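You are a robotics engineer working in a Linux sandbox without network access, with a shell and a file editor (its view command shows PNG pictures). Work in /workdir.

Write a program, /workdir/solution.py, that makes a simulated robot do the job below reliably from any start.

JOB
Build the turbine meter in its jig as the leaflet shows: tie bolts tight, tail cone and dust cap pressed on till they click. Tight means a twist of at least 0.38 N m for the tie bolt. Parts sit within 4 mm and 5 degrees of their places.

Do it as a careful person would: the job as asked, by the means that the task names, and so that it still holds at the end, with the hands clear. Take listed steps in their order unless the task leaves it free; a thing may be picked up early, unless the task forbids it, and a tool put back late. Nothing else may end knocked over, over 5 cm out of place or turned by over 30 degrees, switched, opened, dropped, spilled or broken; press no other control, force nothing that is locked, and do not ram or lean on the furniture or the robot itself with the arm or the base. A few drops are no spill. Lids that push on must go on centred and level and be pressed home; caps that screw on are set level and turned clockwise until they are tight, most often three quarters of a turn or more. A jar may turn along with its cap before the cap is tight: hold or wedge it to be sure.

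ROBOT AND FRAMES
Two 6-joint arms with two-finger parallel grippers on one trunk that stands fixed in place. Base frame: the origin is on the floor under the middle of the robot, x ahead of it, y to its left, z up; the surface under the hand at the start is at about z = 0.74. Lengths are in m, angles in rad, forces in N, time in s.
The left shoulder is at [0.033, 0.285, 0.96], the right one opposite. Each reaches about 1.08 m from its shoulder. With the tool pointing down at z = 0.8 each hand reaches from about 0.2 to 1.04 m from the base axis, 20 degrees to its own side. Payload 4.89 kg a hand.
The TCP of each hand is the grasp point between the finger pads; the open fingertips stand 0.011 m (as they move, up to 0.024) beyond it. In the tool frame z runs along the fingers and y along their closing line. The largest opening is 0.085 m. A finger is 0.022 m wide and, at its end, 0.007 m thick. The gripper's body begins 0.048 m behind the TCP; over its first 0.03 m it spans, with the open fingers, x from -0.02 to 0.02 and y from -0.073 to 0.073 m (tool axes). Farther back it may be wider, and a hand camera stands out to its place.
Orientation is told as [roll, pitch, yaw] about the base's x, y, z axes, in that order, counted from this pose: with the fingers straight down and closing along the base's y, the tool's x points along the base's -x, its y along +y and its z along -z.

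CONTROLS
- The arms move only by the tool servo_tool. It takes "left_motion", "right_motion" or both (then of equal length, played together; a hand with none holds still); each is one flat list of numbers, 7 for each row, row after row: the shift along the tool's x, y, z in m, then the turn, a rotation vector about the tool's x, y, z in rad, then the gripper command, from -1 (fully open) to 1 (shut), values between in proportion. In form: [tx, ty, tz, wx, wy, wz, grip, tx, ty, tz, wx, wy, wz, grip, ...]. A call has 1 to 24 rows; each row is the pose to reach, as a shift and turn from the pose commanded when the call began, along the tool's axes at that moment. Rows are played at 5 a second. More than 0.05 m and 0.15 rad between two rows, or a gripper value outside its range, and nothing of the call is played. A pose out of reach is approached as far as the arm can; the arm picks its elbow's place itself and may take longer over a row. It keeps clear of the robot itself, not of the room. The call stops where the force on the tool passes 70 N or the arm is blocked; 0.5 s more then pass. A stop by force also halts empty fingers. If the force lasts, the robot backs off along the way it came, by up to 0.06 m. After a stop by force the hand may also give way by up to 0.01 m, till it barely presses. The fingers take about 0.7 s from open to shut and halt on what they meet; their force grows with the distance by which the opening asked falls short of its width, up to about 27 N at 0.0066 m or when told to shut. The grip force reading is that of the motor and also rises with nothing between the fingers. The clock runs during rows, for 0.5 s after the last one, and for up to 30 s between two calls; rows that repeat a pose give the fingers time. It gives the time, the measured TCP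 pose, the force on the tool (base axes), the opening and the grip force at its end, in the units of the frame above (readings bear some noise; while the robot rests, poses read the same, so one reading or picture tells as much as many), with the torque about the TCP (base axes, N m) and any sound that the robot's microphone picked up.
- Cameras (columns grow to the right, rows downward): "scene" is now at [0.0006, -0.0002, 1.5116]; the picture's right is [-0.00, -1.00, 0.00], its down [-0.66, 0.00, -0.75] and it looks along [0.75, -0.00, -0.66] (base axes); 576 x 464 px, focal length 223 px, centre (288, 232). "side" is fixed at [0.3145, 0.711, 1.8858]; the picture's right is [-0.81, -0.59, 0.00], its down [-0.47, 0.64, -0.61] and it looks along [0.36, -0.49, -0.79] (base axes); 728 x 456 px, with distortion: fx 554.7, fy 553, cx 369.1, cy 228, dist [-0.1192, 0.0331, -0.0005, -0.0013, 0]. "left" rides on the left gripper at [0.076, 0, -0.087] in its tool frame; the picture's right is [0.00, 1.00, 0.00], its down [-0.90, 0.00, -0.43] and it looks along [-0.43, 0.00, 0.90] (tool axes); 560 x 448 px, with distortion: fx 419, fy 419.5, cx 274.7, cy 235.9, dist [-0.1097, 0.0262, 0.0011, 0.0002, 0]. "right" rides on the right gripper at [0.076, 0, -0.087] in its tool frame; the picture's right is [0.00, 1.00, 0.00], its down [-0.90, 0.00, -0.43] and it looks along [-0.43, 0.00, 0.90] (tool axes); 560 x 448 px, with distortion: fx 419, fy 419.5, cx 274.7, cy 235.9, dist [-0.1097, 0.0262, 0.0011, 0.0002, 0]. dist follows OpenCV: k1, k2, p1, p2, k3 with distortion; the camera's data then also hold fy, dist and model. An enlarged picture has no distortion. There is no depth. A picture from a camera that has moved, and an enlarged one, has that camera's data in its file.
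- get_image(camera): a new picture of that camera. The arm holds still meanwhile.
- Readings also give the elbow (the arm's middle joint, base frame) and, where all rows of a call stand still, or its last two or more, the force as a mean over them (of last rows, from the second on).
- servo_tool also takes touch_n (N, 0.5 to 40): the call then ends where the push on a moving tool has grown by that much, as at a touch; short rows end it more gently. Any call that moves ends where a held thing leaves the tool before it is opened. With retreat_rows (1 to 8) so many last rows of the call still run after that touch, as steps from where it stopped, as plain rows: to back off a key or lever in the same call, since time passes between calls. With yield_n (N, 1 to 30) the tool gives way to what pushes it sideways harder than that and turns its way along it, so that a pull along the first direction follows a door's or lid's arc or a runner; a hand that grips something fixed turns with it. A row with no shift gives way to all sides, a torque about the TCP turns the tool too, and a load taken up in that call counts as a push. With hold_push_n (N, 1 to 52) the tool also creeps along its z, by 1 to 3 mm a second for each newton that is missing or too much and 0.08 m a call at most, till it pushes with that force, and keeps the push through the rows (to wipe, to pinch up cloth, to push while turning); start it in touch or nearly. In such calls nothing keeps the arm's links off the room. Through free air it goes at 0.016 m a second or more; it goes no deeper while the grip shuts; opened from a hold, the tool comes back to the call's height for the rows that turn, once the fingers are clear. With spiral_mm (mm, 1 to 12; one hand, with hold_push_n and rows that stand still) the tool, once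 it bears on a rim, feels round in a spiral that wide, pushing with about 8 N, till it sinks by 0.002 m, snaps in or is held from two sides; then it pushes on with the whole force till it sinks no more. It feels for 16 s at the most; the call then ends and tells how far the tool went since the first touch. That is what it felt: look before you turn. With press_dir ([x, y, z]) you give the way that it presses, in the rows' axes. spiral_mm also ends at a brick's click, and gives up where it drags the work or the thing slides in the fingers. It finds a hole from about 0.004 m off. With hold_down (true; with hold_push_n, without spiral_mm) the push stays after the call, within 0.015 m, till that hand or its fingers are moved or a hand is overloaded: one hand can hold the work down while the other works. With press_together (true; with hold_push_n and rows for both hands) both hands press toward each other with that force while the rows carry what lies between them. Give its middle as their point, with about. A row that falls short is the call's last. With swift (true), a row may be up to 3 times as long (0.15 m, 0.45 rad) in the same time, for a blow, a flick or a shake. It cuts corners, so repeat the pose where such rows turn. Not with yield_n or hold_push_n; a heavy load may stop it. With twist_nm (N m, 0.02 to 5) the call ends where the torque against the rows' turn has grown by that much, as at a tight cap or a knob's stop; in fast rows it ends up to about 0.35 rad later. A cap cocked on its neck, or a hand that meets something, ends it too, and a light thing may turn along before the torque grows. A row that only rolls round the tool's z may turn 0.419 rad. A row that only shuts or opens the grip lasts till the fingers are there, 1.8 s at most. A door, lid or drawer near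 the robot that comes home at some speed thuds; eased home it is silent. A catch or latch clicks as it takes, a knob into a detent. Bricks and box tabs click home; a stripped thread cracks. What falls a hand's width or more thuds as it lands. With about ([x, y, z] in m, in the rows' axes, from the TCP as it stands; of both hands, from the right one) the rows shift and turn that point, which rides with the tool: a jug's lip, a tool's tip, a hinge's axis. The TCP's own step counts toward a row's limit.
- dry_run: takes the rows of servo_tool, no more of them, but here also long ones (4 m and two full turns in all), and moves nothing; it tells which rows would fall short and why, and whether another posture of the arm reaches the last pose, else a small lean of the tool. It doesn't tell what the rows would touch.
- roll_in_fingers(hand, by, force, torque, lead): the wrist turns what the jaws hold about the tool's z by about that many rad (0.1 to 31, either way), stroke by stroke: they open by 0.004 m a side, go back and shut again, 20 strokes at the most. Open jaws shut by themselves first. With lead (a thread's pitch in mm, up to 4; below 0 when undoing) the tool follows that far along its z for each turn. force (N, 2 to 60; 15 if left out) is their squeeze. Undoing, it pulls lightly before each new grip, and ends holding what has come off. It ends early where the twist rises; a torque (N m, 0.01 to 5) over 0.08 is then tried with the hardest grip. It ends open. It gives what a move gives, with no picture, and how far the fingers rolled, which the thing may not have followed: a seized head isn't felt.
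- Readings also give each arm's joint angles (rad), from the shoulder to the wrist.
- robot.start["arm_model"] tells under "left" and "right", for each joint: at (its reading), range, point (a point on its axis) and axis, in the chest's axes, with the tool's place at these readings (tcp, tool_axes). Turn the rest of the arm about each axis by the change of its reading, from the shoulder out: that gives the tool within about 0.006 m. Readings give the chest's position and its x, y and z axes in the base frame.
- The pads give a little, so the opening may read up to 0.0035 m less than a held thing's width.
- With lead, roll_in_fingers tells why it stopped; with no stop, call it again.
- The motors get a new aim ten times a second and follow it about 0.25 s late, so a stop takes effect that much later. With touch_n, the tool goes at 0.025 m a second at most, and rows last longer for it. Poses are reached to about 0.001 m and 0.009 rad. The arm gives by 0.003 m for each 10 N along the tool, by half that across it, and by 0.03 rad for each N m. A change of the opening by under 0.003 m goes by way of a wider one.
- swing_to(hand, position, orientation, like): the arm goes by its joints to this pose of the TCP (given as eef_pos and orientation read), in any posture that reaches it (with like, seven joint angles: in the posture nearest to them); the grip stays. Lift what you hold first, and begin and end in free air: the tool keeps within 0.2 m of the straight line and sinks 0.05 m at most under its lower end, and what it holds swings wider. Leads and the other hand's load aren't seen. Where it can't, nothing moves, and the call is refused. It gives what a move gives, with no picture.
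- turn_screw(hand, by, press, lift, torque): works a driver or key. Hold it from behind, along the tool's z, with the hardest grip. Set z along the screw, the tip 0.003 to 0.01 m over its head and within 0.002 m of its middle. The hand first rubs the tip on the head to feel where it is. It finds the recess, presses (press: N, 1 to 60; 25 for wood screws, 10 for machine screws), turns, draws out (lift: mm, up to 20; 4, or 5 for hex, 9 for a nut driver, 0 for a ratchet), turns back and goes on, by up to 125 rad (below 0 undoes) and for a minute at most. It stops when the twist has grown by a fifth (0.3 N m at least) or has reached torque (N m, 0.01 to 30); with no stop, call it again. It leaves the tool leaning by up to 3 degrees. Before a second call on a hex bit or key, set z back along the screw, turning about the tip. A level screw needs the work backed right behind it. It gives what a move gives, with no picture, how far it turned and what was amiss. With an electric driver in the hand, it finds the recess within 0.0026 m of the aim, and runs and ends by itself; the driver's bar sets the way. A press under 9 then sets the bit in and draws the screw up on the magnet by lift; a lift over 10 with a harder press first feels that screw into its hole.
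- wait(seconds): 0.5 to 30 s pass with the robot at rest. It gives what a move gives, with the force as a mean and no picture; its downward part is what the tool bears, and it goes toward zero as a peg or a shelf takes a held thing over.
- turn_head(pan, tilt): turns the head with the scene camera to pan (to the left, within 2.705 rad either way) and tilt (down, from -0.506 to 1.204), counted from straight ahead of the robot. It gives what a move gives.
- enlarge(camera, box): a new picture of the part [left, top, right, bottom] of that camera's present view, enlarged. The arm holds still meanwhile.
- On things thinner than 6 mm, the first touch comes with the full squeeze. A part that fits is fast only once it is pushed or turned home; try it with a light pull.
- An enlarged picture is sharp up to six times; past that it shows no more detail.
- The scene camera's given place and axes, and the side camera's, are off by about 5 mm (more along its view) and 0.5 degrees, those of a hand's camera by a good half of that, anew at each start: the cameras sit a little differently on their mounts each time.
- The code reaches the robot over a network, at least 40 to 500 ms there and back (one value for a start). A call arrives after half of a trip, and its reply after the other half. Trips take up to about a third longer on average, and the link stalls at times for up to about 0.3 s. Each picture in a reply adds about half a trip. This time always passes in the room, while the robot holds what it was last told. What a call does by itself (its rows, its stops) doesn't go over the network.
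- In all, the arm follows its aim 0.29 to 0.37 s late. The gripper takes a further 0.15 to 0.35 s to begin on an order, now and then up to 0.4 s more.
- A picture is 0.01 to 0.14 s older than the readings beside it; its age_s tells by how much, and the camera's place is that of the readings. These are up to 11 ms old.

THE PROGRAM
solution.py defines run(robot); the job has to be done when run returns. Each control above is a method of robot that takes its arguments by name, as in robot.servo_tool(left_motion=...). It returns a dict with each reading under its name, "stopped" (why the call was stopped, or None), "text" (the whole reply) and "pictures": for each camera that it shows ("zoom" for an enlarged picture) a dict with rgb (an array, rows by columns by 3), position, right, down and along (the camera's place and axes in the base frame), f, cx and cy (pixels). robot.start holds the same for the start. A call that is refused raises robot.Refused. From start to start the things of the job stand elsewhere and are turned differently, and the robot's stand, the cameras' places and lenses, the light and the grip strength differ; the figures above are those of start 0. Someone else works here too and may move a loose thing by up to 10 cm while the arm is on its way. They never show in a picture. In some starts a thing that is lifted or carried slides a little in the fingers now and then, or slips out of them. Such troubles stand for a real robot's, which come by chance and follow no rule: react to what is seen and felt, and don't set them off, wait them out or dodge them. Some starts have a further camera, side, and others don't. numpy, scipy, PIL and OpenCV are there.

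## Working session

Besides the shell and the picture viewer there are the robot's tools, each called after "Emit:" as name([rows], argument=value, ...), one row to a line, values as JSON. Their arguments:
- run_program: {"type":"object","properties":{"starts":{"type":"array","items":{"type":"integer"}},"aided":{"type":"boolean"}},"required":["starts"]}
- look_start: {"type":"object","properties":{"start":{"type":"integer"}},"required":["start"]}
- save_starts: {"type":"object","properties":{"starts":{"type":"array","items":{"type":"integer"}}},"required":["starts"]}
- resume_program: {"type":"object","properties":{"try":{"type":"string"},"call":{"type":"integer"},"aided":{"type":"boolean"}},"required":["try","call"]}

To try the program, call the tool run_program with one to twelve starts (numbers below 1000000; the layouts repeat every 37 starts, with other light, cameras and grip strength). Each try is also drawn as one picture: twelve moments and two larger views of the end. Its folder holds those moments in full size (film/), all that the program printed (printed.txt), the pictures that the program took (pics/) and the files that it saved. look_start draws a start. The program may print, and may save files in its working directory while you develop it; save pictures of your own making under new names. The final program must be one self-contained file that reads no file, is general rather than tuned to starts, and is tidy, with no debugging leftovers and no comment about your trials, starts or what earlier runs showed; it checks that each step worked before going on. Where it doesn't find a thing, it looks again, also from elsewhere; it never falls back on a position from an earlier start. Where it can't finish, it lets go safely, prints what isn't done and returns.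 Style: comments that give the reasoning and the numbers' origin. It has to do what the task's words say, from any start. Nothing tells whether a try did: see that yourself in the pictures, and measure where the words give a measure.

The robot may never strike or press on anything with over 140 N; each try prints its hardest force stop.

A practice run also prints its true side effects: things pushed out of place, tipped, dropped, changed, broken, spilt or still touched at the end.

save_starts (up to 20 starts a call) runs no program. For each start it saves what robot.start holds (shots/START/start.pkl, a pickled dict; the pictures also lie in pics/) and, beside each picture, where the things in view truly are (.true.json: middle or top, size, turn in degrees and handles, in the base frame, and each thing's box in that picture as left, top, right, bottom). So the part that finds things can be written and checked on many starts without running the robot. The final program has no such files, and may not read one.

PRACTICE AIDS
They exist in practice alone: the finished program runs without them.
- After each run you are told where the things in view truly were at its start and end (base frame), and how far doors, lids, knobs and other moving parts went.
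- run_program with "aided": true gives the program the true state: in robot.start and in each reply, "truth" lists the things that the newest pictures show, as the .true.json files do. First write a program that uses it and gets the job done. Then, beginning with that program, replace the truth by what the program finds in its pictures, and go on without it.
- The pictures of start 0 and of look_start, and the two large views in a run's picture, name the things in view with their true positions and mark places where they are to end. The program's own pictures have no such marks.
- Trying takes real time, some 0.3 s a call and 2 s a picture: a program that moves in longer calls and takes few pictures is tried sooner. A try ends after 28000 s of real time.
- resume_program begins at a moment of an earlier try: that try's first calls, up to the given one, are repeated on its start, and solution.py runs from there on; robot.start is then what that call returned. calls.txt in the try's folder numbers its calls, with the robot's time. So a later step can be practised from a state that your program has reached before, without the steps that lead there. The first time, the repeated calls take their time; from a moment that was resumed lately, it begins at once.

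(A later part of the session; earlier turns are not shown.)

```bash
cd /workdir; cat src/c_vision.py
```

```text
# --------------------------------------------------------------------------
# Fitting shapes to pictures
# --------------------------------------------------------------------------

class View:
    """An undistorted picture with its camera's pose (x right, y down, z ahead)."""
    DIRECTIONS = 12  # edges are sorted by direction in steps of 15 degrees

    def __init__(self, picture, camera=None, tool=None, opening=None):
        self.rgb, self.f = picture["rgb"], picture["f"]
        self.centre = np.array([picture["cx"], picture["cy"]]) - 0.5
        if "dist" in picture:
            lens = np.diag([self.f, picture.get("fy", self.f), 1.0])
            ideal = np.diag([self.f, self.f, 1.0])
            lens[:2, 2] = ideal[:2, 2] = self.centre
            self.rgb = cv2.undistort(self.rgb, lens, np.array(picture["dist"]), None, ideal)
        self.camera = given_camera(picture) if camera is None else camera
        self.tool, self.opening = tool, opening
        self.image = cv2.GaussianBlur(self.rgb.astype(np.float32), (0, 0), 0.8)
        # A root evens out contrast, so that black parts show their edges too.
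        self.image = 16 * np.sqrt(self.image + 4)
        self.size = np.array(self.rgb.shape[1::-1])
        self.screens = []  # shapes, with their poses, that may hide what is fitted
        self.unexplained = np.ones(self.rgb.shape[:2], np.float32)
        self._maps = {}

    @property
    def eye(self):
        return self.camera[:3, 3]

    def project(self, points):
        local = (np.asarray(points) - self.eye) @ self.camera[:3, :3]
        return self.f * local[..., :2] / np.maximum(local[..., 2:], 1e-3) + self.centre

    def rays(self, pixels):
        flat = (np.asarray(pixels, float) - self.centre) / self.f
        return np.concatenate([flat, np.ones_like(flat[..., :1])], -1) @ self.camera[:3, :3].T

    def on_level(self, pixels, z):
        rays = self.rays(pixels)
        return self.eye + rays * (z - self.eye[2]) / rays[..., 2:]

    def scale(self, point):
        """Pixels to the metre at this point."""
        return self.f / max((point - self.eye) @ self.camera[:3, 2], 0.02)

    def shows(self, points):
        """Whether points lie in the picture and not behind the camera's own fingers."""
        pixels = self.project(points)
        inside = ((pixels > 3) & (pixels < self.size - 4)).all(-1)
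        if self.tool is None:
            return inside
        to_tool = inverse(self.tool)
        eye = carry(to_tool, self.eye)
        ray = carry(to_tool, points) - eye + 1e-9
        for low, high in finger_boxes(self.opening):
            enter, leave = (low - 0.5 * MM - eye) / ray, (high + 0.5 * MM - eye) / ray
            first = np.minimum(enter, leave).max(-1)
            inside &= (first > np.maximum(enter, leave).min(-1)) | (first > 1)
        return inside

    def outline(self, shape, frame, whole=True):
        """The shape's visible edge points: in the room, as pixels, and their normals there."""
        points, tangents = shape.edges(carry(inverse(frame), self.eye), whole)
        points, tangents = carry(frame, points), tangents @ frame[:3, :3].T
        seen = self.shows(points)
        for screen, place in self.screens:
            seen &= ~screen.hides(carry(inverse(place), points), carry(inverse(place), self.eye))
        points, pixels = points[seen], self.project(points[seen])
        along = unit(self.project(points + 0.1 * MM * tangents[seen]) - pixels)
        return points, pixels, along[:, ::-1] * [1, -1]

    def nearest_edges(self, pixels, normals, reach):
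        """How far along each normal the likeliest edge lies, and whether there is one."""
        steps = np.arange(-np.ceil(reach) - 1.5, np.ceil(reach) + 1.6, 0.5)
        lines = []
        for aside in (-1.5, 0, 1.5):
            spots = (pixels + aside * normals[:, ::-1] * [1, -1])[:, None]
            spots = (spots + steps[:, None] * normals[:, None]).astype(np.float32)
            lines.append(cv2.remap(self.image, spots, None, cv2.INTER_LINEAR,
                                   borderMode=cv2.BORDER_REPLICATE))
        mean = sum(lines) / 3
        across = np.linalg.norm(mean[:, 2:] - mean[:, :-2], axis=-1)
        along = np.linalg.norm(lines[2] - lines[0], axis=-1)[:, 2:-2] / 3
        before, here, after, steps = across[:, :-2], across[:, 1:-1], across[:, 2:], steps[2:-2]
        # An edge is a peak above the grain that runs within 25 degrees of the model's.
        peak = (here >= before) & (here > after) & (here > 2) & (along < 0.47 * here)
        merit = peak * np.sqrt(here) * np.exp(-(steps / reach) ** 2 * 1.5)
        best = np.arange(len(pixels)), merit.argmax(1)
        bend = np.minimum(before[best] - 2 * here[best] + after[best], -1e-6)
        offsets = steps[best[1]] + np.clip(0.25 * (before[best] - after[best]) / bend, -0.5, 0.5)
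        return offsets, merit[best] > 0

    def tint(self, pixels):
        """The logarithms of red and of blue against green; shade leaves them alone."""
        colours = np.log(cv2.remap(self.rgb, pixels.astype(np.float32), None, cv2.INTER_LINEAR) + 8.0)
        return colours[..., [0, 2]] - colours[..., [1]]

    def explain(self, cloud):
        """Takes the edges of a known thing out of later searches."""
        pixels = np.round(self.project(cloud[self.shows(cloud)])).astype(int)
        if len(pixels):
            dots = np.ones_like(self.unexplained)
            dots[pixels[:, 1], pixels[:, 0]] = 0
            width = 1 + 2 * int(3 * MM * self.scale(cloud.mean(0)))
            self.unexplained *= cv2.erode(dots, np.ones((width, width)))
            self._maps = {}

    def edge_maps(self, shrink):
        """For each direction, how much each pixel of the shrunk picture is an edge of it."""
        if shrink not in self._maps:
            small, wanted = (cv2.resize(each, None, fx=1 / shrink, fy=1 / shrink,
                                        interpolation=cv2.INTER_AREA)
                             for each in (self.image, self.unexplained))
            dx, dy = (cv2.Sobel(small, -1, *order) / 8 for order in ((1, 0), (0, 1)))
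            xx, xy, yy = (dx * dx).sum(-1), (dx * dy).sum(-1), (dy * dy).sum(-1)
            power = xx + yy + 1e-6
            # Shading makes a broad slope; an edge stands out from the slope round it.
            ridge = np.maximum(np.sqrt(power) - 0.85 * cv2.blur(np.sqrt(power), (5, 5)), 0)
            strength = wanted * ridge ** 2 / (ridge ** 2 + 0.8)
            maps = []
            for angle in np.arange(self.DIRECTIONS) * np.pi / self.DIRECTIONS:
                c, s = np.cos(angle), np.sin(angle)
                share = (c * c * xx + 2 * c * s * xy + s * s * yy) / power
                maps.append(cv2.GaussianBlur((strength * share ** 6).astype(np.float32),
                                             (0, 0), 0.8))
            self._maps[shrink] = maps
        return self._maps[shrink]

    def slide(self, shape, frame, doubt, whole=True, grain=0.6 * MM):
        """Slides the outline over the picture by up to doubt. Gives the best match and pose."""
        middle = carry(frame, [0, 0, shape.height / 2])
        shrink = max(1, int(round(grain * self.scale(middle))))
        maps = self.edge_maps(shrink)
        _, pixels, normals = self.outline(shape, frame, whole)
        if len(pixels) < 12:
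            return 0.0, frame
        every = 1 + len(pixels) // 250
        cells = np.round((pixels[::every] + 0.5) / shrink - 0.5).astype(int)
        kinds = np.arctan2(normals[::every, 1], normals[::every, 0]) / np.pi * self.DIRECTIONS
        reach = int(doubt * self.scale(middle) / shrink)
        total = np.zeros((2 * reach + 1, 2 * reach + 1), np.float32)
        for (u, v), kind in zip(cells, np.round(kinds).astype(int) % self.DIRECTIONS):
            left, top = max(u - reach, 0), max(v - reach, 0)
            patch = maps[kind][top:v + reach + 1, left:u + reach + 1]
            left, top = left - u + reach, top - v + reach
            total[top:top + patch.shape[0], left:left + patch.shape[1]] += patch
        _, match, _, corner = cv2.minMaxLoc(total)
        pixel = self.project(middle) + (np.array(corner) - reach) * shrink
        return match / len(cells), shifted(frame, self.on_level(pixel, middle[2]) - middle)


def given_camera(picture):
    axes = np.column_stack([picture[name] for name in ("right", "down", "along")])
    return pose(picture["position"], Rotation.from_matrix(axes).as_matrix())


def edge_equations(view, shape, frame, pivot, reach, whole=True):
    """Linear equations for a shift and a turn about pivot that puts the outline on its edges.

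    Gives the rows, their right sides in pixels, and for each outline point whether an
    edge lies within 0.25 mm of it.
    """
    points, pixels, normals = view.outline(shape, frame, whole)
    if len(points) == 0:
        return np.zeros((0, 6)), np.zeros(0), np.zeros(0, bool)
    scale = view.scale(points.mean(0))
    reach = max(reach * scale, 1.5)
    offsets, found = view.nearest_edges(pixels, normals, reach)
    depth = (points - view.eye) @ view.camera[:3, 2]
    away = -((pixels - view.centre) * normals).sum(1) / view.f
    pull = np.c_[normals, away] @ view.camera[:3, :3].T * (view.f / depth)[:, None]
    weights = found / np.sqrt(1 + (offsets / (0.3 * reach)) ** 2)
    rows = np.c_[pull, np.cross(points - pivot, pull)] * weights[:, None]
    return rows, offsets * weights, found & (abs(offsets) < max(0.25 * MM * scale, 0.8))


def nudged(frame, step, pivot):
    """The frame after a shift and a turn about pivot."""
    rotation = turn(step[3:])
    return pose(pivot + step[:3] + rotation @ (frame[:3, 3] - pivot), rotation @ frame[:3, :3])


FREE = (20 * MM, 20 * MM, 20 * MM, 0.5, 0.5, 0.5)
STANDING = (20 * MM, 20 * MM, 0.01 * MM, 1e-4, 1e-4, 0.5)
COARSE_TO_FINE = np.array([1.2, 0.9, 0.7, 0.5, 0.4, 0.3, 0.3, 0.25]) * MM


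def refine(views, shape, frame, slack=FREE, axes=np.eye(3), whole=True, reaches=COARSE_TO_FINE):
    """Fits the pose to the edges. Gives the share of the outline that is matched, and the pose.

    slack: how far the pose may be from the first guess, along and about the given axes.
    """
    # Neighbouring edge points err together, so each counts as good to about 2 pixels.
    spring = 2 * np.kron(np.eye(2), axes.T) / np.array(slack)[:, None]
    moved = np.zeros(6)
    for reach in reaches:
        pivot = carry(frame, [0, 0, shape.height / 2])
        rows, sides, matched = zip(*[edge_equations(view, shape, frame, pivot, reach, whole)
                                     for view in views])
        step = np.linalg.lstsq(np.vstack([*rows, spring]),
                               np.concatenate([*sides, -spring @ moved]), rcond=None)[0]
        frame, moved = nudged(frame, step, pivot), moved + step
    return min(each.mean() if len(each) >= 20 else 0.0 for each in matched), frame
```

```bash
cd /workdir; cat src/d_hand.py
```

```text
# --------------------------------------------------------------------------
# The arms
# --------------------------------------------------------------------------

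OPEN = 85 * MM
# The hand camera as drawn: it looks 25.5 degrees inward from beside the fingers.
CAMERA_MOUNT = pose((0.076, 0, -0.087), turn([0, -25.47 * DEG, 0]) @ about_z(np.pi / 2))


def tip_reach(opening):
    """How far the fingertips stand beyond the TCP: they swing on links of 55 mm."""
    return np.sqrt((55 * MM) ** 2 - (opening / 2 - 6.5 * MM) ** 2) - 30.7 * MM


def finger_boxes(opening):
    """Pad, finger and linkage of either side as boxes (low and high corner) in the tool's frame."""
    boxes = []
    for half_width, inner, outer, back, front in ((11, 0, 7, 38, 0), (7.5, 7, 14, 38, 6),
                                                  (18, 0, 33, 100, 38)):
        for side in (-1, 1):
            corners = np.array([(-half_width, inner, -back), (half_width, outer, -front)]) * MM
            corners = (corners + [0, opening / 2, tip_reach(opening)]) * [1, side, 1]
            boxes.append((corners.min(0), corners.max(0)))
    return boxes


# Palm, wrist, camera with its bracket, and the box opposite it, as seen by the other hand.
BODY_BOXES = np.array([[(-20, -45, -100), (20, 45, -48)], [(-45, -45, -300), (45, 45, -100)],
                       [(38, -16, -126), (100, 16, -81)], [(-56, -19, -121), (-35, 19, -83)]]) * MM


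@functools.cache
def hand_boxes(opening):
    return np.concatenate([finger_boxes(opening), BODY_BOXES])


def clearance(tool, opening, cloud, least=0.012):
    """The least distance between the hand and a cloud of points, if under least."""
    x, y, z = tool[:3, :3].T @ (cloud - tool[:3, 3]).T
    for low, high in hand_boxes(opening):
        near = np.flatnonzero(z < high[2] + least)
        near = near[(y[near] > low[1] - least) & (y[near] < high[1] + least)]
        local = np.c_[x[near], y[near], z[near]]
        gaps = np.maximum(np.maximum(low - local, local - high), 0)
        least = np.sqrt((gaps * gaps).sum(1).min(initial=least ** 2))
    return least


def tool_axes(yaw, pitch=0.0):
    """Fingers down, turned by yaw, then tipped by pitch away from the camera's side."""
    return about_z(yaw) @ turn([0, -pitch, 0]) @ TOOL_DOWN


class Arm:
    # From robot.start["arm_model"]: upper arm plus forearm, the wrist's offsets to the side
    # and ahead, and from the wrist to the TCP.
    LENGTH, SIDEWAYS, AHEAD, HAND = 0.817, 0.134, 0.100, 0.242
    SPARE = 6 * MM  # keeps the elbow bent by 0.24 rad
    ROLL = 2.8  # the last joint turns 3.05 rad either way

    def __init__(self, robot, side):
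        self.robot, self.side = robot, side
        self.inward = 1 if side == "right" else -1
        self.shoulder = np.array([0.06, -0.42 * self.inward, 0.96])
        # Parked, the hand is over the gap between the robot and the bench.
        self.park = pose((0.45, -0.40 * self.inward, 1.15), TOOL_DOWN)
        self.mount, self.lens = CAMERA_MOUNT, robot.start["pictures"][side]
        self.reply = robot.start
        self.aim = self.tool  # the pose last commanded, which rows are counted from
        self.asked = OPEN

    def read(self, name):
        return np.array(self.reply[f"{self.side}_{name}"])

    @property
    def tool(self):
        axes = Rotation.from_euler("xyz", self.read("orientation")).as_matrix()
        return pose(self.read("eef_pos"), axes @ TOOL_DOWN)

    @property
    def opening(self):
        return float(self.read("grip_width"))

    @property
    def force(self):
        return self.read("wrist_force")

    # ---- reach

    def heading(self, point):
        return np.arctan2(*(point - self.shoulder)[1::-1])

    def posture(self, tool):
        """The reach that is left at this pose, and the last joint's angle."""
        wrist = tool[:3, 3] - self.HAND * tool[:3, 2] - self.shoulder
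        distance = np.hypot(*wrist[:2])
        if distance < 0.27:  # the hand would meet its own shoulder
            return -1.0, 0.0
        heading = np.arctan2(wrist[1], wrist[0]) - self.inward * np.arcsin(self.SIDEWAYS / distance)
        across = np.array([-np.sin(heading), np.cos(heading), 0])
        x, y, z = tool[:3, 2]
        ahead = unit([-z * across[1], z * across[0], x * across[1] - y * across[0]])  # z cross across
        joint = wrist - self.AHEAD * ahead - self.inward * self.SIDEWAYS * across
        roll = np.arctan2(-tool[:3, 1] @ ahead, -tool[:3, 0] @ ahead)
        return self.LENGTH - self.SPARE - np.linalg.norm(joint), roll

    def strain(self, tool, lift):
        """What it costs to work at this pose and to come and go by lift; infinite if out of reach."""
        (spare, roll), (spare_above, _) = self.posture(tool), self.posture(shifted(tool, lift))
        spare = min(spare, spare_above)
        if spare < 0 or abs(roll) > self.ROLL:
            return np.inf
        return (roll / 3) ** 2 + (1 - min(spare / 0.025, 1)) ** 2

    def leaned(self, tool, pivot=None, most=50 * DEG):
        """The pose, with the fingers tipped outward about pivot just as far as reach demands."""
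        pivot = tool[:3, 3] if pivot is None else pivot
        axis = about_z(self.heading(pivot)) @ [0, -1, 0]
        for angle in np.arange(0, most, 1 * DEG):
            trial = nudged(tool, np.r_[0, 0, 0, angle * axis], pivot)
            if self.posture(trial)[0] >= 0:
                return trial
        return None

    # ---- moving

    def line(self, start, goal, step, angle):
        """Poses from start to goal. The wrist turns the way that its range allows."""
        ends = []
        for tool in (start, goal):
            upright = tool[:3, :3] @ TOOL_DOWN
            yaw, middle = yaw_of(upright), self.heading(tool[:3, 3]) + self.posture(tool)[1]
            ends.append(np.r_[tool[:3, 3], turn_vector(swing(UP, upright[:, 2]))[:2],
                              middle + wrap(yaw - middle)])
        change = ends[1] - ends[0]
        count = 1 + int(max(np.linalg.norm(change[:3]) / step, np.linalg.norm(change[3:]) / angle))
        return [pose(x[:3], turn([*x[3:5], 0]) @ tool_axes(x[5]))
                for x in np.linspace(*ends, count + 1)[1:]]

    def play(self, poses, opening=None, **options):
        """Runs through the poses. Gives why the robot stopped, or None."""
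        self.asked = self.asked if opening is None else float(np.clip(opening, 0, OPEN))
        for first in range(0, len(poses), 24):
            chunk, rows = poses[first:first + 24], []
            for tool in chunk:
                step = inverse(self.aim) @ tool
                rows += [*step[:3, 3], *turn_vector(step), 1 - 2 * self.asked / OPEN]
            self.take(self.robot.servo_tool(**{self.side + "_motion": [float(x) for x in rows]},
                                            **options), chunk[-1])
            if self.reply["stopped"]:
                return self.reply["stopped"]
        return None

    def take(self, reply, goal=None):
        """Notes a reply. The robot resets its commanded pose wherever it falls short."""
        self.reply = reply
        miss = np.eye(4) if goal is None else inverse(goal) @ self.tool
        # Play in the joints accounts for up to 3 mm and 0.015 rad.
        arrived = np.linalg.norm(miss[:3, 3]) < 3.5 * MM and np.linalg.norm(turn_vector(miss)) < 0.02
        self.aim = goal if goal is not None and arrived and not reply["stopped"] else self.tool

    def move(self, goal, opening=None, step=0.03, angle=0.12, **options):
        """Goes straight to goal; the repeated row lets the arm come to rest."""
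        return self.play(self.line(self.aim, goal, step, angle) + [goal], opening, **options)

    def steer(self, goal, point=(0, 0, 0), **options):
        """Like move, but counted from where this point of the hand truly is.

        A turn of under 0.008 rad is the wrist's play, and would only swing to the other side.
        """
        true = self.tool
        slight = np.linalg.norm(turn_vector(inverse(self.aim) @ true)) < 0.008
        axes = (self.aim if slight else true)[:3, :3]
        self.aim = pose(carry(true, point) - axes @ point, axes)
        return self.move(goal, **options)

    def grip(self, opening):
        self.play([self.aim], opening)

    def rest(self, seconds=0.5):
        self.take(self.robot.wait(seconds=seconds), self.aim)

    # ---- looking

    def viewing(self, point, axes, distance):
        """The pose with these axes from which the camera looks straight at point."""
        return pose(point - axes @ carry(CAMERA_MOUNT, [0, 0, distance]), axes)

    def look(self, point=None, size=None, box=(0, 0, 560, 448)):
        """An enlarged picture: of box, or of a patch of this size around point."""
        if point is not None:
            lens = self.lens
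            local = carry(inverse(self.tool @ self.mount), point)
            local[2] = max(local[2], 0.05)
            pixel = cv2.projectPoints(local, np.zeros(3), np.zeros(3), np.eye(3),
                                      np.array(lens["dist"], float))[0].ravel()
            whole = np.array(lens["rgb"].shape[1::-1])
            # Six times is the most that adds detail.
            half = whole / 2 * np.clip(size * lens["f"] / local[2] / whole[1], 1 / 6, 1)
            middle = np.clip(pixel * lens["f"] + [lens["cx"], lens["cy"]], half, whole - half)
            box = (*(middle - half), *(middle + half))
        picture = self.robot.enlarge(camera=self.side, box=[float(x) for x in box])
        picture = picture["pictures"]["zoom"]
        # The TCP's reading has the truer place. The picture's own axes are a second
        # reading of the orientation, so the two are averaged.
        tool = self.tool
        second = (given_camera(picture) @ inverse(CAMERA_MOUNT))[:3, :3]
        tool = pose(tool[:3, 3], turn(turn_vector(second @ tool[:3, :3].T) / 2) @ tool[:3, :3])
        return View(picture, tool @ self.mount, tool, self.opening)
```

```bash
cd /workdir; cat src/e_board.py src/e_parts.py
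```

```text
# --------------------------------------------------------------------------
# The board. Its frame lies on its top face under the jig's axis, with x toward
# the leaflet. Its fittings keep their places on it.
# --------------------------------------------------------------------------

BOARD_TOP = 0.748  # first guess of the height; the calibration measures it
BOARD_THICKNESS = 8 * MM
BOARD_LOW, BOARD_HIGH = np.array([-0.13, -0.35]), np.array([0.16, 0.35])
PEGS = [(x, y, 9 * MM) for y in (0.118, 0.2) for x in (-0.08, 0.002)]
SLEEVES = [(0.05, y, 0) for y in (-0.235, -0.28, -0.325)]
# Loose parts lie between the bench's front edge and the leaflet.
FIELD_LOW, FIELD_HIGH = np.array([-0.19, -0.57]), np.array([0.225, 0.57])


def block(low, high, step=3):
    """A box (mm) as a cloud of points."""
    sides = [np.linspace(a, b, 2 + int((b - a) / step)) for a, b in zip(low, high)]
    return np.stack(np.meshgrid(*sides), -1).reshape(-1, 3) * MM


def fittings():
    """The clouds of the jig, the pegs, the sleeves, and the key on its rails."""
    pins = [block((37, y - 3, 0), (49, y + 3, 12)) @ about_z(angle).T
            for angle in LUG_ANGLES for y in (-14.5, 14.5)]
    rails = [block((95, y - 4, 0), (150, y + 4, 12)) for y in (-268, -347)]
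    key = [block((105, -350, 12), (111, -255, 18)), block((105, -350, 12), (141, -344, 18))]
    return ([np.vstack([BASE.cloud, *pins]), np.vstack(rails + key)]
            + [PEG.cloud + (x, y, 0) for x, y, _ in PEGS] + [SLEEVE.cloud + place for place in SLEEVES])


FITTINGS = fittings()
# The leaflet is set up a little differently each time. It stays behind this leaning wall.
LEAFLET = block((0, -290, 0), (0, 290, 280), 8) @ turn([0, 20 * DEG, 0]).T + (0.195, 0, -BOARD_THICKNESS)


def off_board(points):
    """The level step from the board to each point (board frame); zero on the board."""
    points = np.asarray(points)[..., :2]
    return points - np.clip(points, BOARD_LOW, BOARD_HIGH)


def rests(shape, place):
    """The ways the shape may rest near this place: on the board, beside it, or across its edge."""
    beyond = np.maximum(BOARD_LOW - place[:2], place[:2] - BOARD_HIGH)
    doubt = 8 * MM
    ways = [pose((*place[:2], 0))] * int(beyond.max() < doubt)
    ways += [pose((*place[:2], -BOARD_THICKNESS))] * int(beyond.max() > shape.radius - doubt)
    if -doubt < beyond.max() < shape.span + doubt:
        outward = np.diag(np.sign(place[:2]))[beyond > -shape.radius]
        for x, y in [*outward] + [unit(outward.sum(0))] * (len(outward) == 2):
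            # Its rim is on the bench, and the board's edge is one to two radii from there.
            for lever in np.linspace(shape.radius, 2 * shape.span, 3):
                lean = min(np.arcsin(BOARD_THICKNESS / lever), 42 * DEG)
                axes = turn(lean * np.array([-y, x, 0]))
                foot = np.r_[place[:2], shape.radius * np.sin(lean) - BOARD_THICKNESS]
                ways.append(pose(foot - axes[:, 2] * [1, 1, 0] * shape.height / 2, axes))
    return ways


def find_board(view):
    """Matches the brown board on the green bench. Gives the contrast and the board's frame."""
    cell = 5 * MM
    xs, ys = np.arange(-0.1, 1.5, cell), np.arange(-1.4, 1.4, cell)
    plane = np.stack([*np.meshgrid(xs, ys, indexing="ij"), np.full((len(xs), len(ys)), BOARD_TOP)], -1)
    colours = np.log(view.rgb.astype(np.float32) + 12)
    redness = colours[..., 0] - colours[..., 1]
    redness = np.clip(redness - np.median(redness), -0.12, 0.2)
    plan = cv2.remap(redness, view.project(plane).astype(np.float32), None, cv2.INTER_LINEAR)
    half = 90
    steps = np.arange(-half, half + 1) * cell
    grid = np.stack(np.meshgrid(steps, steps, indexing="ij"), -1)
    plan = np.pad(plan, half)
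    best = (0.0, None)
    for yaw in np.arange(-88, 89, 1.5) * DEG:  # the robot stands on the front side
        local = grid @ about_z(yaw)[:2, :2]
        outside = np.maximum(BOARD_LOW - local, local - BOARD_HIGH).max(-1)
        inner, rim = (outside < 0) & (outside > -0.05), (outside > 0) & (outside < 0.04)
        template = (inner / inner.sum() - rim / rim.sum()).astype(np.float32)
        _, contrast, _, (column, row) = cv2.minMaxLoc(cv2.matchTemplate(plan, template, cv2.TM_CCORR))
        if contrast > best[0]:
            best = contrast, pose((xs[row], ys[column], BOARD_TOP), about_z(yaw))
    return best


def best_yaw(view, shape, frame, span, step=3 * DEG, doubt=1.5 * MM):
    """Turns the shape about its axis, within span, to where its extras match best."""
    trials = [view.slide(shape, frame @ pose(axes=about_z(angle)), doubt)
              for angle in np.arange(-span / 2, span / 2, step)]
    return max(trials, key=lambda trial: trial[0])


def calibrate(sights, jig):
    """Finds the cameras' true mounts and the jig's pose from views of the jig.

    sights: (arm, view) pairs. Turning the hand moves a wrong mount's idea of the jig about,
    so the mounts are right when all views agree. Gives the worst view's match and the jig.
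    """
    arms = list(dict.fromkeys(arm for arm, _ in sights))
    found = [refine([view], BASE, view.slide(BASE, jig, 15 * MM)[1])[1]
             for _, view in sights]
    seen = [inverse(view.camera) @ frame for (_, view), frame in zip(sights, found)]
    # How firmly each view holds the jig, softened by the noise of the arm's readings.
    weights = []
    for (_, view), frame in zip(sights, found):
        rows = edge_equations(view, BASE, frame, view.eye, 0.3 * MM)[0]
        spread = np.linalg.inv(rows.T @ rows / 4 + np.eye(6)) + np.diag([(0.12 * MM) ** 2] * 3 + [4e-4 ** 2] * 3)
        weights.append(np.linalg.cholesky(np.linalg.inv(spread)).T)

    def unpack(x):
        mounts = {arm: CAMERA_MOUNT @ pose(x[4 + 6 * k:][:3], turn(x[7 + 6 * k:][:3]))
                  for k, arm in enumerate(arms)}
        return pose(jig[:3, 3] + x[:3], about_z(x[3]) @ jig[:3, :3]), mounts

    def misfit(x):
        frame, mounts = unpack(x)
        parts = [x[4:] / np.tile([4 * MM] * 3 + [0.008] * 3, len(arms))]  # the mounts' tolerance
        for (arm, view), local, weight in zip(sights, seen, weights):
            camera = view.tool @ mounts[arm]
            error = camera @ local @ inverse(frame)
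            eye = camera[:3, 3]
            parts.append(weight @ np.r_[carry(error, eye) - eye, turn_vector(error)])
        return np.concatenate(parts)

    x = least_squares(misfit, np.zeros(4 + 6 * len(arms)), loss="soft_l1", f_scale=2, x_scale=MM).x
    jig, mounts = unpack(x)
    for arm, view in sights:
        arm.mount, view.camera = mounts[arm], view.tool @ mounts[arm]
    return [refine([view], BASE, jig, slack=[0.15 * MM] * 3 + [1e-3] * 3, reaches=[0.3 * MM] * 2)[0]
            for _, view in sights], jig



class Part:
    """A thing to be fitted.

    tint: its usual colour, as View.tint gives it.
    width: the diameter at which it is gripped; tips: how high above its foot the
    fingertips should be then; grip: up to what height it has that diameter (all in mm).
    """

    def __init__(self, name, shape, tint, width, tips, grip, holder=None):
        self.name, self.shape, self.tint = name, shape, np.array(tint)
        self.width, self.tips, self.grip = width * MM, tips * MM, grip * MM
        self.holder = holder  # its place on a peg or in a sleeve, in the board's frame
        self.frame = None  # where it was last seen
        self.misses = []  # places where a close look didn't find it

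    @property
    def cloud(self):
        return carry(self.frame, self.shape.cloud)

    def middle(self, frame=None):
        return carry(self.frame if frame is None else frame, [0, 0, self.shape.height / 2])

    def grasp(self, yaw, pitch):
        """The tool's pose in the part's frame. Tipped pads take it near their lower corner."""
        axes = tool_axes(yaw, pitch)
        contact = [5 * MM * np.clip(pitch / (16 * DEG), -1, 1), 0, tip_reach(self.width)]
        return pose(UP * self.tips - axes @ contact, axes)

    def discord(self, view, frame):
        """Zero if the picture has the part's colour at this pose, more as it differs."""
        points = carry(frame, self.shape.body[0].cloud[::3])
        points = points[view.shows(points)]
        if len(points) < 5:
            return 1.0
        tint = np.median(view.tint(view.project(points)[None])[0], 0)
        # Light and camera may halve or double the saturation, and add a cast of about 0.1.
        expected = self.tint * np.clip(tint @ self.tint / (self.tint @ self.tint), 0.55, 2)
        return max(np.linalg.norm(tint - expected) - 0.1 - 0.2 * np.linalg.norm(expected), 0.0)


def loose_parts():
    """The biggest and most colourful come first: once found, they can't be taken for others."""
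    return [Part("outlet flange", FLANGE, (-0.5, 0.33), 40, 17, 35),
            Part("inlet spool", SPOOL, (-0.36, 0.28), 50, 10, 29),
            Part("dust cap", CAP, (0.38, -0.58), 45.8, 2.5, 13),
            Part("rotor", ROTOR, (1.0, -0.05), 30, 2.5, 13),
            Part("clear housing", HOUSING, (-0.02, -0.01), 50, 28, 49),
            Part("shaft carrier", CARRIER, (-0.01, 0.0), 50, 2.5, 13.5),
            Part("pick-up collar", COLLAR, (0.04, -0.05), 59, 2.5, 14),
            Part("flow straightener", STRAIGHTENER, (0.05, -0.13), 31.6, 20, 29.5),
            Part("bearing", BEARING, (0.1, -0.06), 16, 1.5, 7.7),
            Part("bearing", BEARING, (0.1, -0.06), 16, 1.5, 7.7),
            Part("tail cone", CONE, (0.05, -0.08), 16, 2.5, 11.5),
            *[Part("gasket", GASKET, (-0.39, -0.37), 50, -1, 3.8, peg) for peg in PEGS],
            *[Part("tie bolt", BOLT, (0.03, -0.03), 13, 131, 138, sleeve) for sleeve in SLEEVES]]


def likeliest(view, shape, ways, doubt):
    """Tries each of several poses. Gives the best match and pose."""
    match, frame = max((view.slide(shape, way, doubt, whole=False) for way in ways),
                       key=lambda trial: trial[0])
    return best_yaw(view, shape, frame, shape.period) if shape.period else (match, frame)


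def search(part, views, board):
    """Looks all over the field for the part. Gives the merit and pose of the likeliest find."""
    def rated(view, match, frame):
        place = carry(inverse(board), part.middle(frame))
        inside = (place[:2] > FIELD_LOW).all() and (place[:2] < FIELD_HIGH).all()
        misses = sum(apart(frame, miss) < 0.012 for miss in part.misses)
        return inside * match - 3 * part.discord(view, frame) - 0.15 * misses, frame, place, view

    spots = block((*FIELD_LOW / MM + 20, 0), (*FIELD_HIGH / MM - 20, 0), 65)[::2]
    upright = [rated(view, *view.slide(part.shape, board @ pose(spot), 0.035, whole=False))
               for view in views for spot in spots[view.shows(carry(board, spots))]]
    finds = []
    for _, _, place, view in sorted(upright, key=lambda trial: -trial[0]):
        if len(finds) < 5 and all(np.linalg.norm(place - find[2]) > 0.015 for find in finds):
            ways = [board @ way for way in rests(part.shape, place)]
            finds.append(rated(view, *likeliest(view, part.shape, ways, 0.012)))
    return max(finds, key=lambda find: find[0])[:2]
```

```bash
cd /workdir; cat src/f_bench.py src/g_job.py
```

```text
# --------------------------------------------------------------------------
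# The bench: where things are, and safe moves among them
# --------------------------------------------------------------------------

FOUND = 0.36  # true finds rate 0.4 to 0.8 in a survey, chance ones up to 0.35
MATCHED = 0.4  # a close fit matches 0.5 to 0.9 of a true outline


class Bench:
    def __init__(self, robot):
        self.robot = robot
        self.arms = [Arm(robot, side) for side in ("left", "right")]
        self.workers = []  # the arms that reach the jig
        self.board = None
        self.loose, self.fitted = loose_parts(), []
        self.surveys = 0

    def clouds(self, *without, jig=True):
        parts = [part.cloud for part in self.loose + self.fitted
                 if part not in without and part.frame is not None]
        return [carry(self.board, cloud) for cloud in FITTINGS[not jig:]] + parts

    def obstacles(self, point, *without, jig=True):
        """The points of all things that a hand working at point could meet."""
        cloud = np.vstack(self.clouds(*without, jig=jig) + [carry(self.board, LEAFLET)])
        # Seen from above, the hand's body ends 0.1 m from the TCP; leaning adds to that with height.
        return cloud[np.hypot(*(cloud - point)[:, :2].T) < 0.14 + 0.7 * (cloud[:, 2] - point[2])]

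    # ---- moving

    def travel(self, arm, goal, opening=None, below=0.025):
        """Goes to goal by way of a height that clears everything on the bench.

        below: how far the fingers or their load hang under the TCP.
        """
        for other in self.arms:
            if other is not arm and apart(other.aim, other.park) > 0.01:
                self.cross(other, other.park, OPEN, 0.025)
        self.cross(arm, goal, opening, below)

    def cross(self, arm, goal, opening, below):
        # The bolts in their sleeves stand 138 mm high, the finished meter 165 mm.
        height = self.board[2, 3] + 0.18 + below
        path = [arm.aim]
        if apart(arm.aim, goal) > 0.015:
            for end in (arm.aim, goal):
                over = arm.leaned(shifted(end, UP * max(height - end[2, 3], 0)))
                path += arm.line(path[-1], end if over is None else over, 0.04, 0.13)
        path += arm.line(path[-1], goal, 0.03, 0.12)
        stopped = arm.play(path[1:] + [goal], opening)
        if stopped:
            raise Trouble(f"the {arm.side} arm was stopped on its way: {stopped}")

    def sight(self, arm, point, yaw, pitch, distance):
        """Takes the hand to where its camera looks at point."""
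        goal = arm.leaned(arm.viewing(point, tool_axes(yaw, pitch), distance), point)
        self.travel(arm, goal, OPEN)

    # ---- finding

    def find_jig(self):
        contrast, self.board = find_board(View(self.robot.start["pictures"]["scene"]))
        jig = self.board[:3, 3]
        self.workers = [arm for arm in self.arms if np.hypot(*(jig - arm.shoulder)[:2]) < 0.97]
        sights = []
        for arm in self.workers:
            heading = arm.heading(jig)
            if not sights:
                self.sight(arm, jig, heading, 0, 0.3)
                view = arm.look(jig, 0.22)
                frame = view.slide(BASE, self.board, 0.04, grain=1 * MM)[1]
                match, self.board = refine([view], BASE, best_yaw(view, BASE, frame, 18 * DEG)[1], STANDING)
                jig = self.board[:3, 3]
            for yaw, pitch, distance in ((0, -20, 0.24), (80, 0, 0.23), (0, 20, 0.27), (-80, 0, 0.23)):
                self.sight(arm, jig, heading + yaw * DEG, pitch * DEG, distance)
                sights.append((arm, arm.look(jig, 0.15)))
        matches, self.board = calibrate(sights, self.board)
        for part in self.loose:
            if part.holder is not None:
                part.frame = self.board @ pose(part.holder)

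    def survey(self):
        """Pictures the whole field and finds the loose parts. Each survey stands elsewhere."""
        yaw, pitch, distance = ((0, 0, 0.6), (50, -12, 0.5), (-50, -12, 0.5))[self.surveys % 3]
        self.surveys += 1
        views = []
        for side in (-1, 1):
            spot = carry(self.board, (0.11 if yaw == 0 else 0.02, 0.24 * side, 0))
            arm = min(self.workers, key=lambda each: np.linalg.norm(spot - each.shoulder))
            self.sight(arm, spot, yaw_of(self.board) + yaw * side * DEG, pitch * DEG, distance)
            views += [arm.look(carry(self.board, (x, y * side, 0)), 0.27)
                      for x in (-0.075, 0.11) for y in (0.125, 0.4)]
        sought = [part for part in self.loose if part.holder is None]
        for part in sought:
            part.frame = None
        for cloud, view in itertools.product(self.clouds(), views):
            view.explain(cloud)
        for part in sought:
            merit, frame = search(part, views, self.board)
            note("survey", part.name, merit, frame)
            if merit > FOUND - 0.03 * min(self.surveys - 1, 4):
                part.frame = frame
                for view in views:
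                    view.explain(part.cloud)

    def locate(self, arm, part):
        """Measures the part's pose in a close picture, and says whether it is there."""
        shape, known = part.shape, part.frame
        view = arm.look(part.middle(), 2 * shape.span + shape.height / 2 + 0.025)
        view.screens = [(SLEEVE, self.board @ pose(place)) for place in SLEEVES
                        if apart(self.board @ pose(place), known) < 0.06]
        if part.holder is None:
            levels = [0, -BOARD_THICKNESS]
            ways = rests(shape, carry(inverse(self.board), part.middle()))
            ways = [known] + [self.board @ way for way in ways]
        else:
            levels, ways = [part.holder[2]], [known]
        match, frame = refine([view], shape, likeliest(view, shape, ways, 0.01)[1],
                              (0.01, 0.01, 2 * MM, 0.2, 0.2, 0.2))
        free = frame
        if lean_of(frame) < 2.5 * DEG and shape is not BOLT:
            frame = nudged(frame, np.r_[0, 0, 0, turn_vector(swing(frame[:3, 2], UP))], part.middle(frame))
        # One picture tells the distance poorly, but the part's lowest point rests on something.
        lowest = carry(frame, shape.cloud)[:, 2].min() - self.board[2, 3]
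        error = min((level - lowest for level in levels), key=abs)
        ray = part.middle(frame) - view.eye
        frame = shifted(frame, ray * error / ray[2])
        note("locate", part.name, match, frame, error / MM, lean_of(free) / DEG, view=view, shape=shape, fit=free)
        if match < MATCHED or abs(error) > 5 * MM or part.discord(view, frame) > 0.1:
            part.misses.append(known)
            part.frame = part.holder = None
            return False
        part.frame = frame
        return True

    # ---- planning

    def grasps(self, part):
        """The grasps that reach the part where it lies: (cost, arm, hold), the cheapest first."""
        found = []
        tips = np.array([(x * MM, side * (part.width / 2 + y * MM), tip_reach(part.width))
                         for x in (-11, 0, 11) for y in (0, 14) for side in (-1, 1)])
        for yaw, pitch in itertools.product(np.arange(0, 360, 15) * DEG, np.arange(-32, 41, 8) * DEG):
            hold = part.grasp(yaw, pitch)
            # The fingertips keep 1.2 mm over the bench, and over the board where they pass it.
            corners = carry(inverse(self.board) @ part.frame @ hold, tips)
            floor = -BOARD_THICKNESS * (np.linalg.norm(off_board(corners), axis=1) > 1.5 * MM)
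            higher = max((floor + 1.2 * MM - corners[:, 2]).max(), 0) / part.frame[2, 2]
            hold, depth = shifted(hold, UP * higher), part.grip - part.tips - higher
            if depth > 3 * MM:
                cost = (pitch / (20 * DEG)) ** 2 + (2 * higher / depth) ** 2
                found += [(cost + arm.strain(part.frame @ hold, HOVER * part.frame[:3, 2]), arm, hold)
                          for arm in self.workers]
        return sorted((each for each in found if each[0] < np.inf), key=lambda each: each[0])

    def best_seat(self, arm, part, hold, goal):
        """The easiest of the goal's poses at which the hand has room, with its cost."""
        lift, opening = UP * (goal.entry + ABOVE), part.width + 8 * MM
        seats = [goal.frame @ pose(axes=about_z(angle))
                 for angle in np.arange(0, 2 * np.pi - 0.01, goal.period or 15 * DEG)]
        costs = [arm.strain(seat @ hold, lift) for seat in seats]
        for k in np.argsort(costs)[:np.isfinite(costs).sum()]:
            tool = shifted(seats[k], UP * goal.drop) @ hold
            if (passage(tool, lift, opening, goal.stack) > 0.3 * MM
                    and passage(tool, lift, opening, goal.others) > 4 * MM):
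                return costs[k], seats[k]
        return np.inf, None

    def plan(self, part, goal):
        """The grasp that suits both the part's place and the goal: (arm, hold, opening), or None."""
        cloud, lift = self.obstacles(part.middle(), part), HOVER * part.frame[:3, 2]
        least, best = np.inf, None
        for cost, arm, hold in self.grasps(part):
            if cost + 0.3 > least:
                break
            if clearance(hold, part.width + 4 * MM, part.shape.cloud) < 1.5 * MM:
                continue
            # Open by 7 mm a side, or by 3 mm where room is short; 12 mm of room is plenty.
            crowding, opening = min(
                (extra + 12 * MM / max(passage(part.frame @ hold, lift, opening, cloud), 1e-6) - 1, opening)
                for extra, opening in ((0, part.width + 14 * MM), (1.5, part.width + 6 * MM)))
            if crowding < 12 and cost + crowding < least:
                cost += crowding + self.best_seat(arm, part, hold, goal)[0]
                if cost < least:
                    least, best = cost, (arm, hold, opening)
        return best

    def goal(self, part, frame, period=None, drop=0.0):
        """Describes a place for the part, on the stack or on the board."""
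        stack = [carry(self.board, FITTINGS[0])] + [each.cloud for each in self.fitted]
        stack, others = np.vstack(stack), self.obstacles(frame[:3, 3], part, *self.fitted, jig=False)
        under = np.hypot(*(stack - frame[:3, 3])[:, :2].T) < part.shape.radius + 5 * MM
        entry = stack[under, 2].max(initial=frame[2, 3]) - frame[2, 3]
        return Goal(frame, period, entry, drop, stack[stack[:, 2] > frame[2, 3] - 0.02], others)


def passage(tool, lift, opening, cloud):
    """The hand's least clearance at this pose and on its way there."""
    return min(clearance(shifted(tool, share * lift), opening, cloud) for share in (0, 0.5, 1))


HOVER = 65 * MM  # the hand looks from this far over its grasp; enough to draw a bolt from its sleeve
ABOVE = 20 * MM  # a part is measured in the fingers this far over the stack


# Where a part is to go. period: the turn after which it sits as well; None if any will do.
# entry: how far over its seat it first meets anything. drop: how far over its seat it may be
# let go, where the fingers can't follow it. stack, others: clouds of what stands near.
Goal = collections.namedtuple("Goal", "frame period entry drop stack others")


# --------------------------------------------------------------------------
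# The job
# --------------------------------------------------------------------------

# The leaflet's order, with the height of each part's foot over the board and how
# far it may drop onto its seat (mm).
STEPS = [("gasket", 14, 6), ("inlet spool", 18, 0), ("flow straightener", 28, 14),
         ("gasket", 48, 6), ("shaft carrier", 52, 0),
         ("bearing", 77.5, 0), ("rotor", 85.5, 0), ("bearing", 99.5, 0), ("tail cone", 107.5, 0),
         ("gasket", 66, 6), ("clear housing", 70, 0), ("pick-up collar", 79.5, 0),
         ("gasket", 120, 6), ("outlet flange", 124, 0)]


class Job(Bench):
    def __init__(self, robot):
        super().__init__(robot)
        self.axis = None  # the middle of the stack's top part, as last measured

    def pick(self, part, goal):
        """Looks at the part, grips and lifts it. Gives the arm and its pose in the part's frame."""
        for _ in range(3):
            plan, before = self.plan(part, goal), part.frame
            if plan is None:
                raise Trouble(f"no grasp suits the {part.name}")
            arm, hold, opening = plan
            hover = pose(UP * HOVER) @ hold
            note("plan", part.name, arm.side, opening / MM, arm.posture(part.frame @ hold), part.frame @ hold)
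            self.travel(arm, part.frame @ hover, opening)
            if not self.locate(arm, part):
                raise Trouble(f"the {part.name} is not where it was seen")
            # The grasp keeps its direction in the room unless it depends on the part's turn.
            if not part.shape.period:
                part.frame = pose(part.frame[:3, 3], swing(before[:3, 2], part.frame[:3, 2]) @ before[:3, :3])
            change = inverse(before) @ part.frame
            if np.linalg.norm(change[:3, 3]) < 3 * MM and np.linalg.norm(turn_vector(change)) < 4 * DEG:
                break
        tips = (0, 0, tip_reach(part.width))
        over = max(part.grip - part.tips, 0) + 6 * MM
        arm.steer(part.frame @ pose(UP * over) @ hold, tips, step=0.012)
        stopped = arm.steer(part.frame @ hold, tips, step=0.003, touch_n=5)
        reached = inverse(part.frame) @ arm.tool
        note("down", (reached[:3, 3] - hold[:3, 3]) / MM, stopped)
        if reached[2, 3] - hold[2, 3] < 2 * MM:
            arm.grip(0)
        note("grip", arm.opening / MM, arm.force)
        hold = inverse(part.frame) @ arm.tool
        # The pads give by up to 3.5 mm.
        if arm.asked > 0 or not -4.5 * MM < arm.opening - part.width < 1.5 * MM:
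            arm.grip(opening)
            arm.move(part.frame @ hover)
            raise Trouble(f"the fingers didn't get the {part.name}")
        hold = hold @ pose((0, (hold[:3, 3] @ hold[:3, 1]) * -1, 0))  # closing centres it
        if arm.move(shifted(arm.aim, HOVER * part.frame[:3, 2]), step=0.01):
            raise Trouble(f"the {part.name} was lost on lifting: {arm.reply['stopped']}")
        return arm, hold

    def measure_hold(self, arm, part, hold):
        """How the part sits in the fingers now."""
        shape, guess = part.shape, arm.tool @ inverse(hold)
        view = arm.look(part.middle(guess), 2 * shape.span + shape.height / 2 + 0.015)
        guess = view.tool @ inverse(hold)
        frame = view.slide(shape, guess, 3 * MM, grain=0.3 * MM)[1]
        match, frame = refine([view], shape, frame, (5 * MM, 5 * MM, 1 * MM, 0.02, 0.1, 0.1), view.tool[:3, :3])
        change = inverse(guess) @ frame
        to_tool = view.tool[:3, :3].T
        note("hold", part.name, match, to_tool @ (frame[:3, 3] - guess[:3, 3]) / MM,
             to_tool @ turn_vector(frame @ inverse(guess)) / DEG, view=view, shape=shape, fit=frame)
        if match < 0.25:
            raise Trouble(f"the {part.name} can't be made out in the fingers")
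        return inverse(frame) @ view.tool

    def lower(self, arm, part, hold, goal):
        """Carries the part over the goal and lowers it till it bears. Gives the new hold and seat."""
        seat = self.best_seat(arm, part, hold, goal)[1]
        self.travel(arm, shifted(seat, UP * (goal.entry + ABOVE)) @ hold, below=max(hold[2, 3], 0.025))
        hold = self.measure_hold(arm, part, hold)
        foot = inverse(hold)[:3, 3]

        def over(height):
            return shifted(seat, UP * height) @ hold

        def error():
            return carry(arm.tool, foot) - seat[:3, 3]

        arm.steer(over(goal.entry + 8 * MM), foot, step=0.006)
        for _ in range(3):
            arm.steer(over(goal.entry + 3 * MM), foot, step=0.003)
            note("aim", error() / MM)
            if np.hypot(*error()[:2]) < 0.5 * MM:
                break
        stopped = arm.move(over(-2.5 * MM), step=1.5 * MM, touch_n=6)
        note("lowered", error() / MM, arm.force, stopped, arm.reply.get("sound"))
        if error()[2] > goal.drop + 1.5 * MM:
            arm.play([arm.aim] * 2, hold_push_n=10, spiral_mm=3, press_dir=[float(x) for x in -arm.aim[2, :3]])
            arm.aim = arm.tool
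            note("spiral", error() / MM, arm.force, arm.reply["text"][-600:])
        return hold, seat

    def release(self, arm, part, goal):
        arm.move(shifted(arm.tool, UP * 0.5 * MM))
        arm.grip(part.width + 8 * MM)
        arm.move(shifted(arm.aim, UP * (goal.entry + ABOVE)), step=0.012)

    def check(self, arm, part, seat):
        """Measures where the part has come to rest."""
        view = arm.look(part.middle(seat), 2 * part.shape.span + part.shape.height / 2 + 0.015)
        view.screens = [(BASE, self.board)] + [(each.shape, each.frame) for each in self.fitted]
        frame = view.slide(part.shape, seat, 2 * MM, grain=0.3 * MM)[1]
        match, frame = refine([view], part.shape, frame, (2 * MM, 2 * MM, 2 * MM, 0.1, 0.1, 0.1))
        level = refine([view], part.shape, view.slide(part.shape, seat, 2 * MM, grain=0.3 * MM)[1], STANDING)
        note("check", part.name, match, (frame[:3, 3] - seat[:3, 3]) / MM, lean_of(frame) / DEG,
             level[0], (level[1][:3, 3] - self.board[:3, 3]) / MM, wrap(yaw_of(frame) - yaw_of(seat)) / DEG,
             view=view, shape=part.shape, fit=frame)
        return level[1]

    def fit(self, name, height, drop):
        for attempt in range(4):
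            parts = [part for part in self.loose if part.name == name and part.frame is not None]
            if not parts:
                self.survey()
                continue
            part = parts[0]
            yaw = np.pi if part.shape is COLLAR else 0
            frame = pose((*self.axis, self.board[2, 3] + height * MM), self.board[:3, :3] @ about_z(yaw))
            goal = self.goal(part, frame, part.shape.period, drop * MM)
            try:
                arm, hold = self.pick(part, goal)
            except Trouble as trouble:
                print(trouble)
                self.survey()
                continue
            hold, seat = self.lower(arm, part, hold, goal)
            if part.shape in (CONE, CAP):
                stopped = arm.move(shifted(seat, -UP * 0.012) @ hold, step=1 * MM, touch_n=30)
                note("pressed", (carry(arm.tool, inverse(hold)[:3, 3]) - seat[:3, 3]) / MM, arm.force, arm.reply["text"][-400:])
            self.release(arm, part, goal)
            part.frame = self.check(arm, part, seat)
            if part.shape in (SPOOL, CARRIER, HOUSING, FLANGE):
                self.axis = part.frame[:2, 3]
            self.loose.remove(part)
            self.fitted.append(part)
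            return
        raise Trouble(f"the {name} is not fitted")
```

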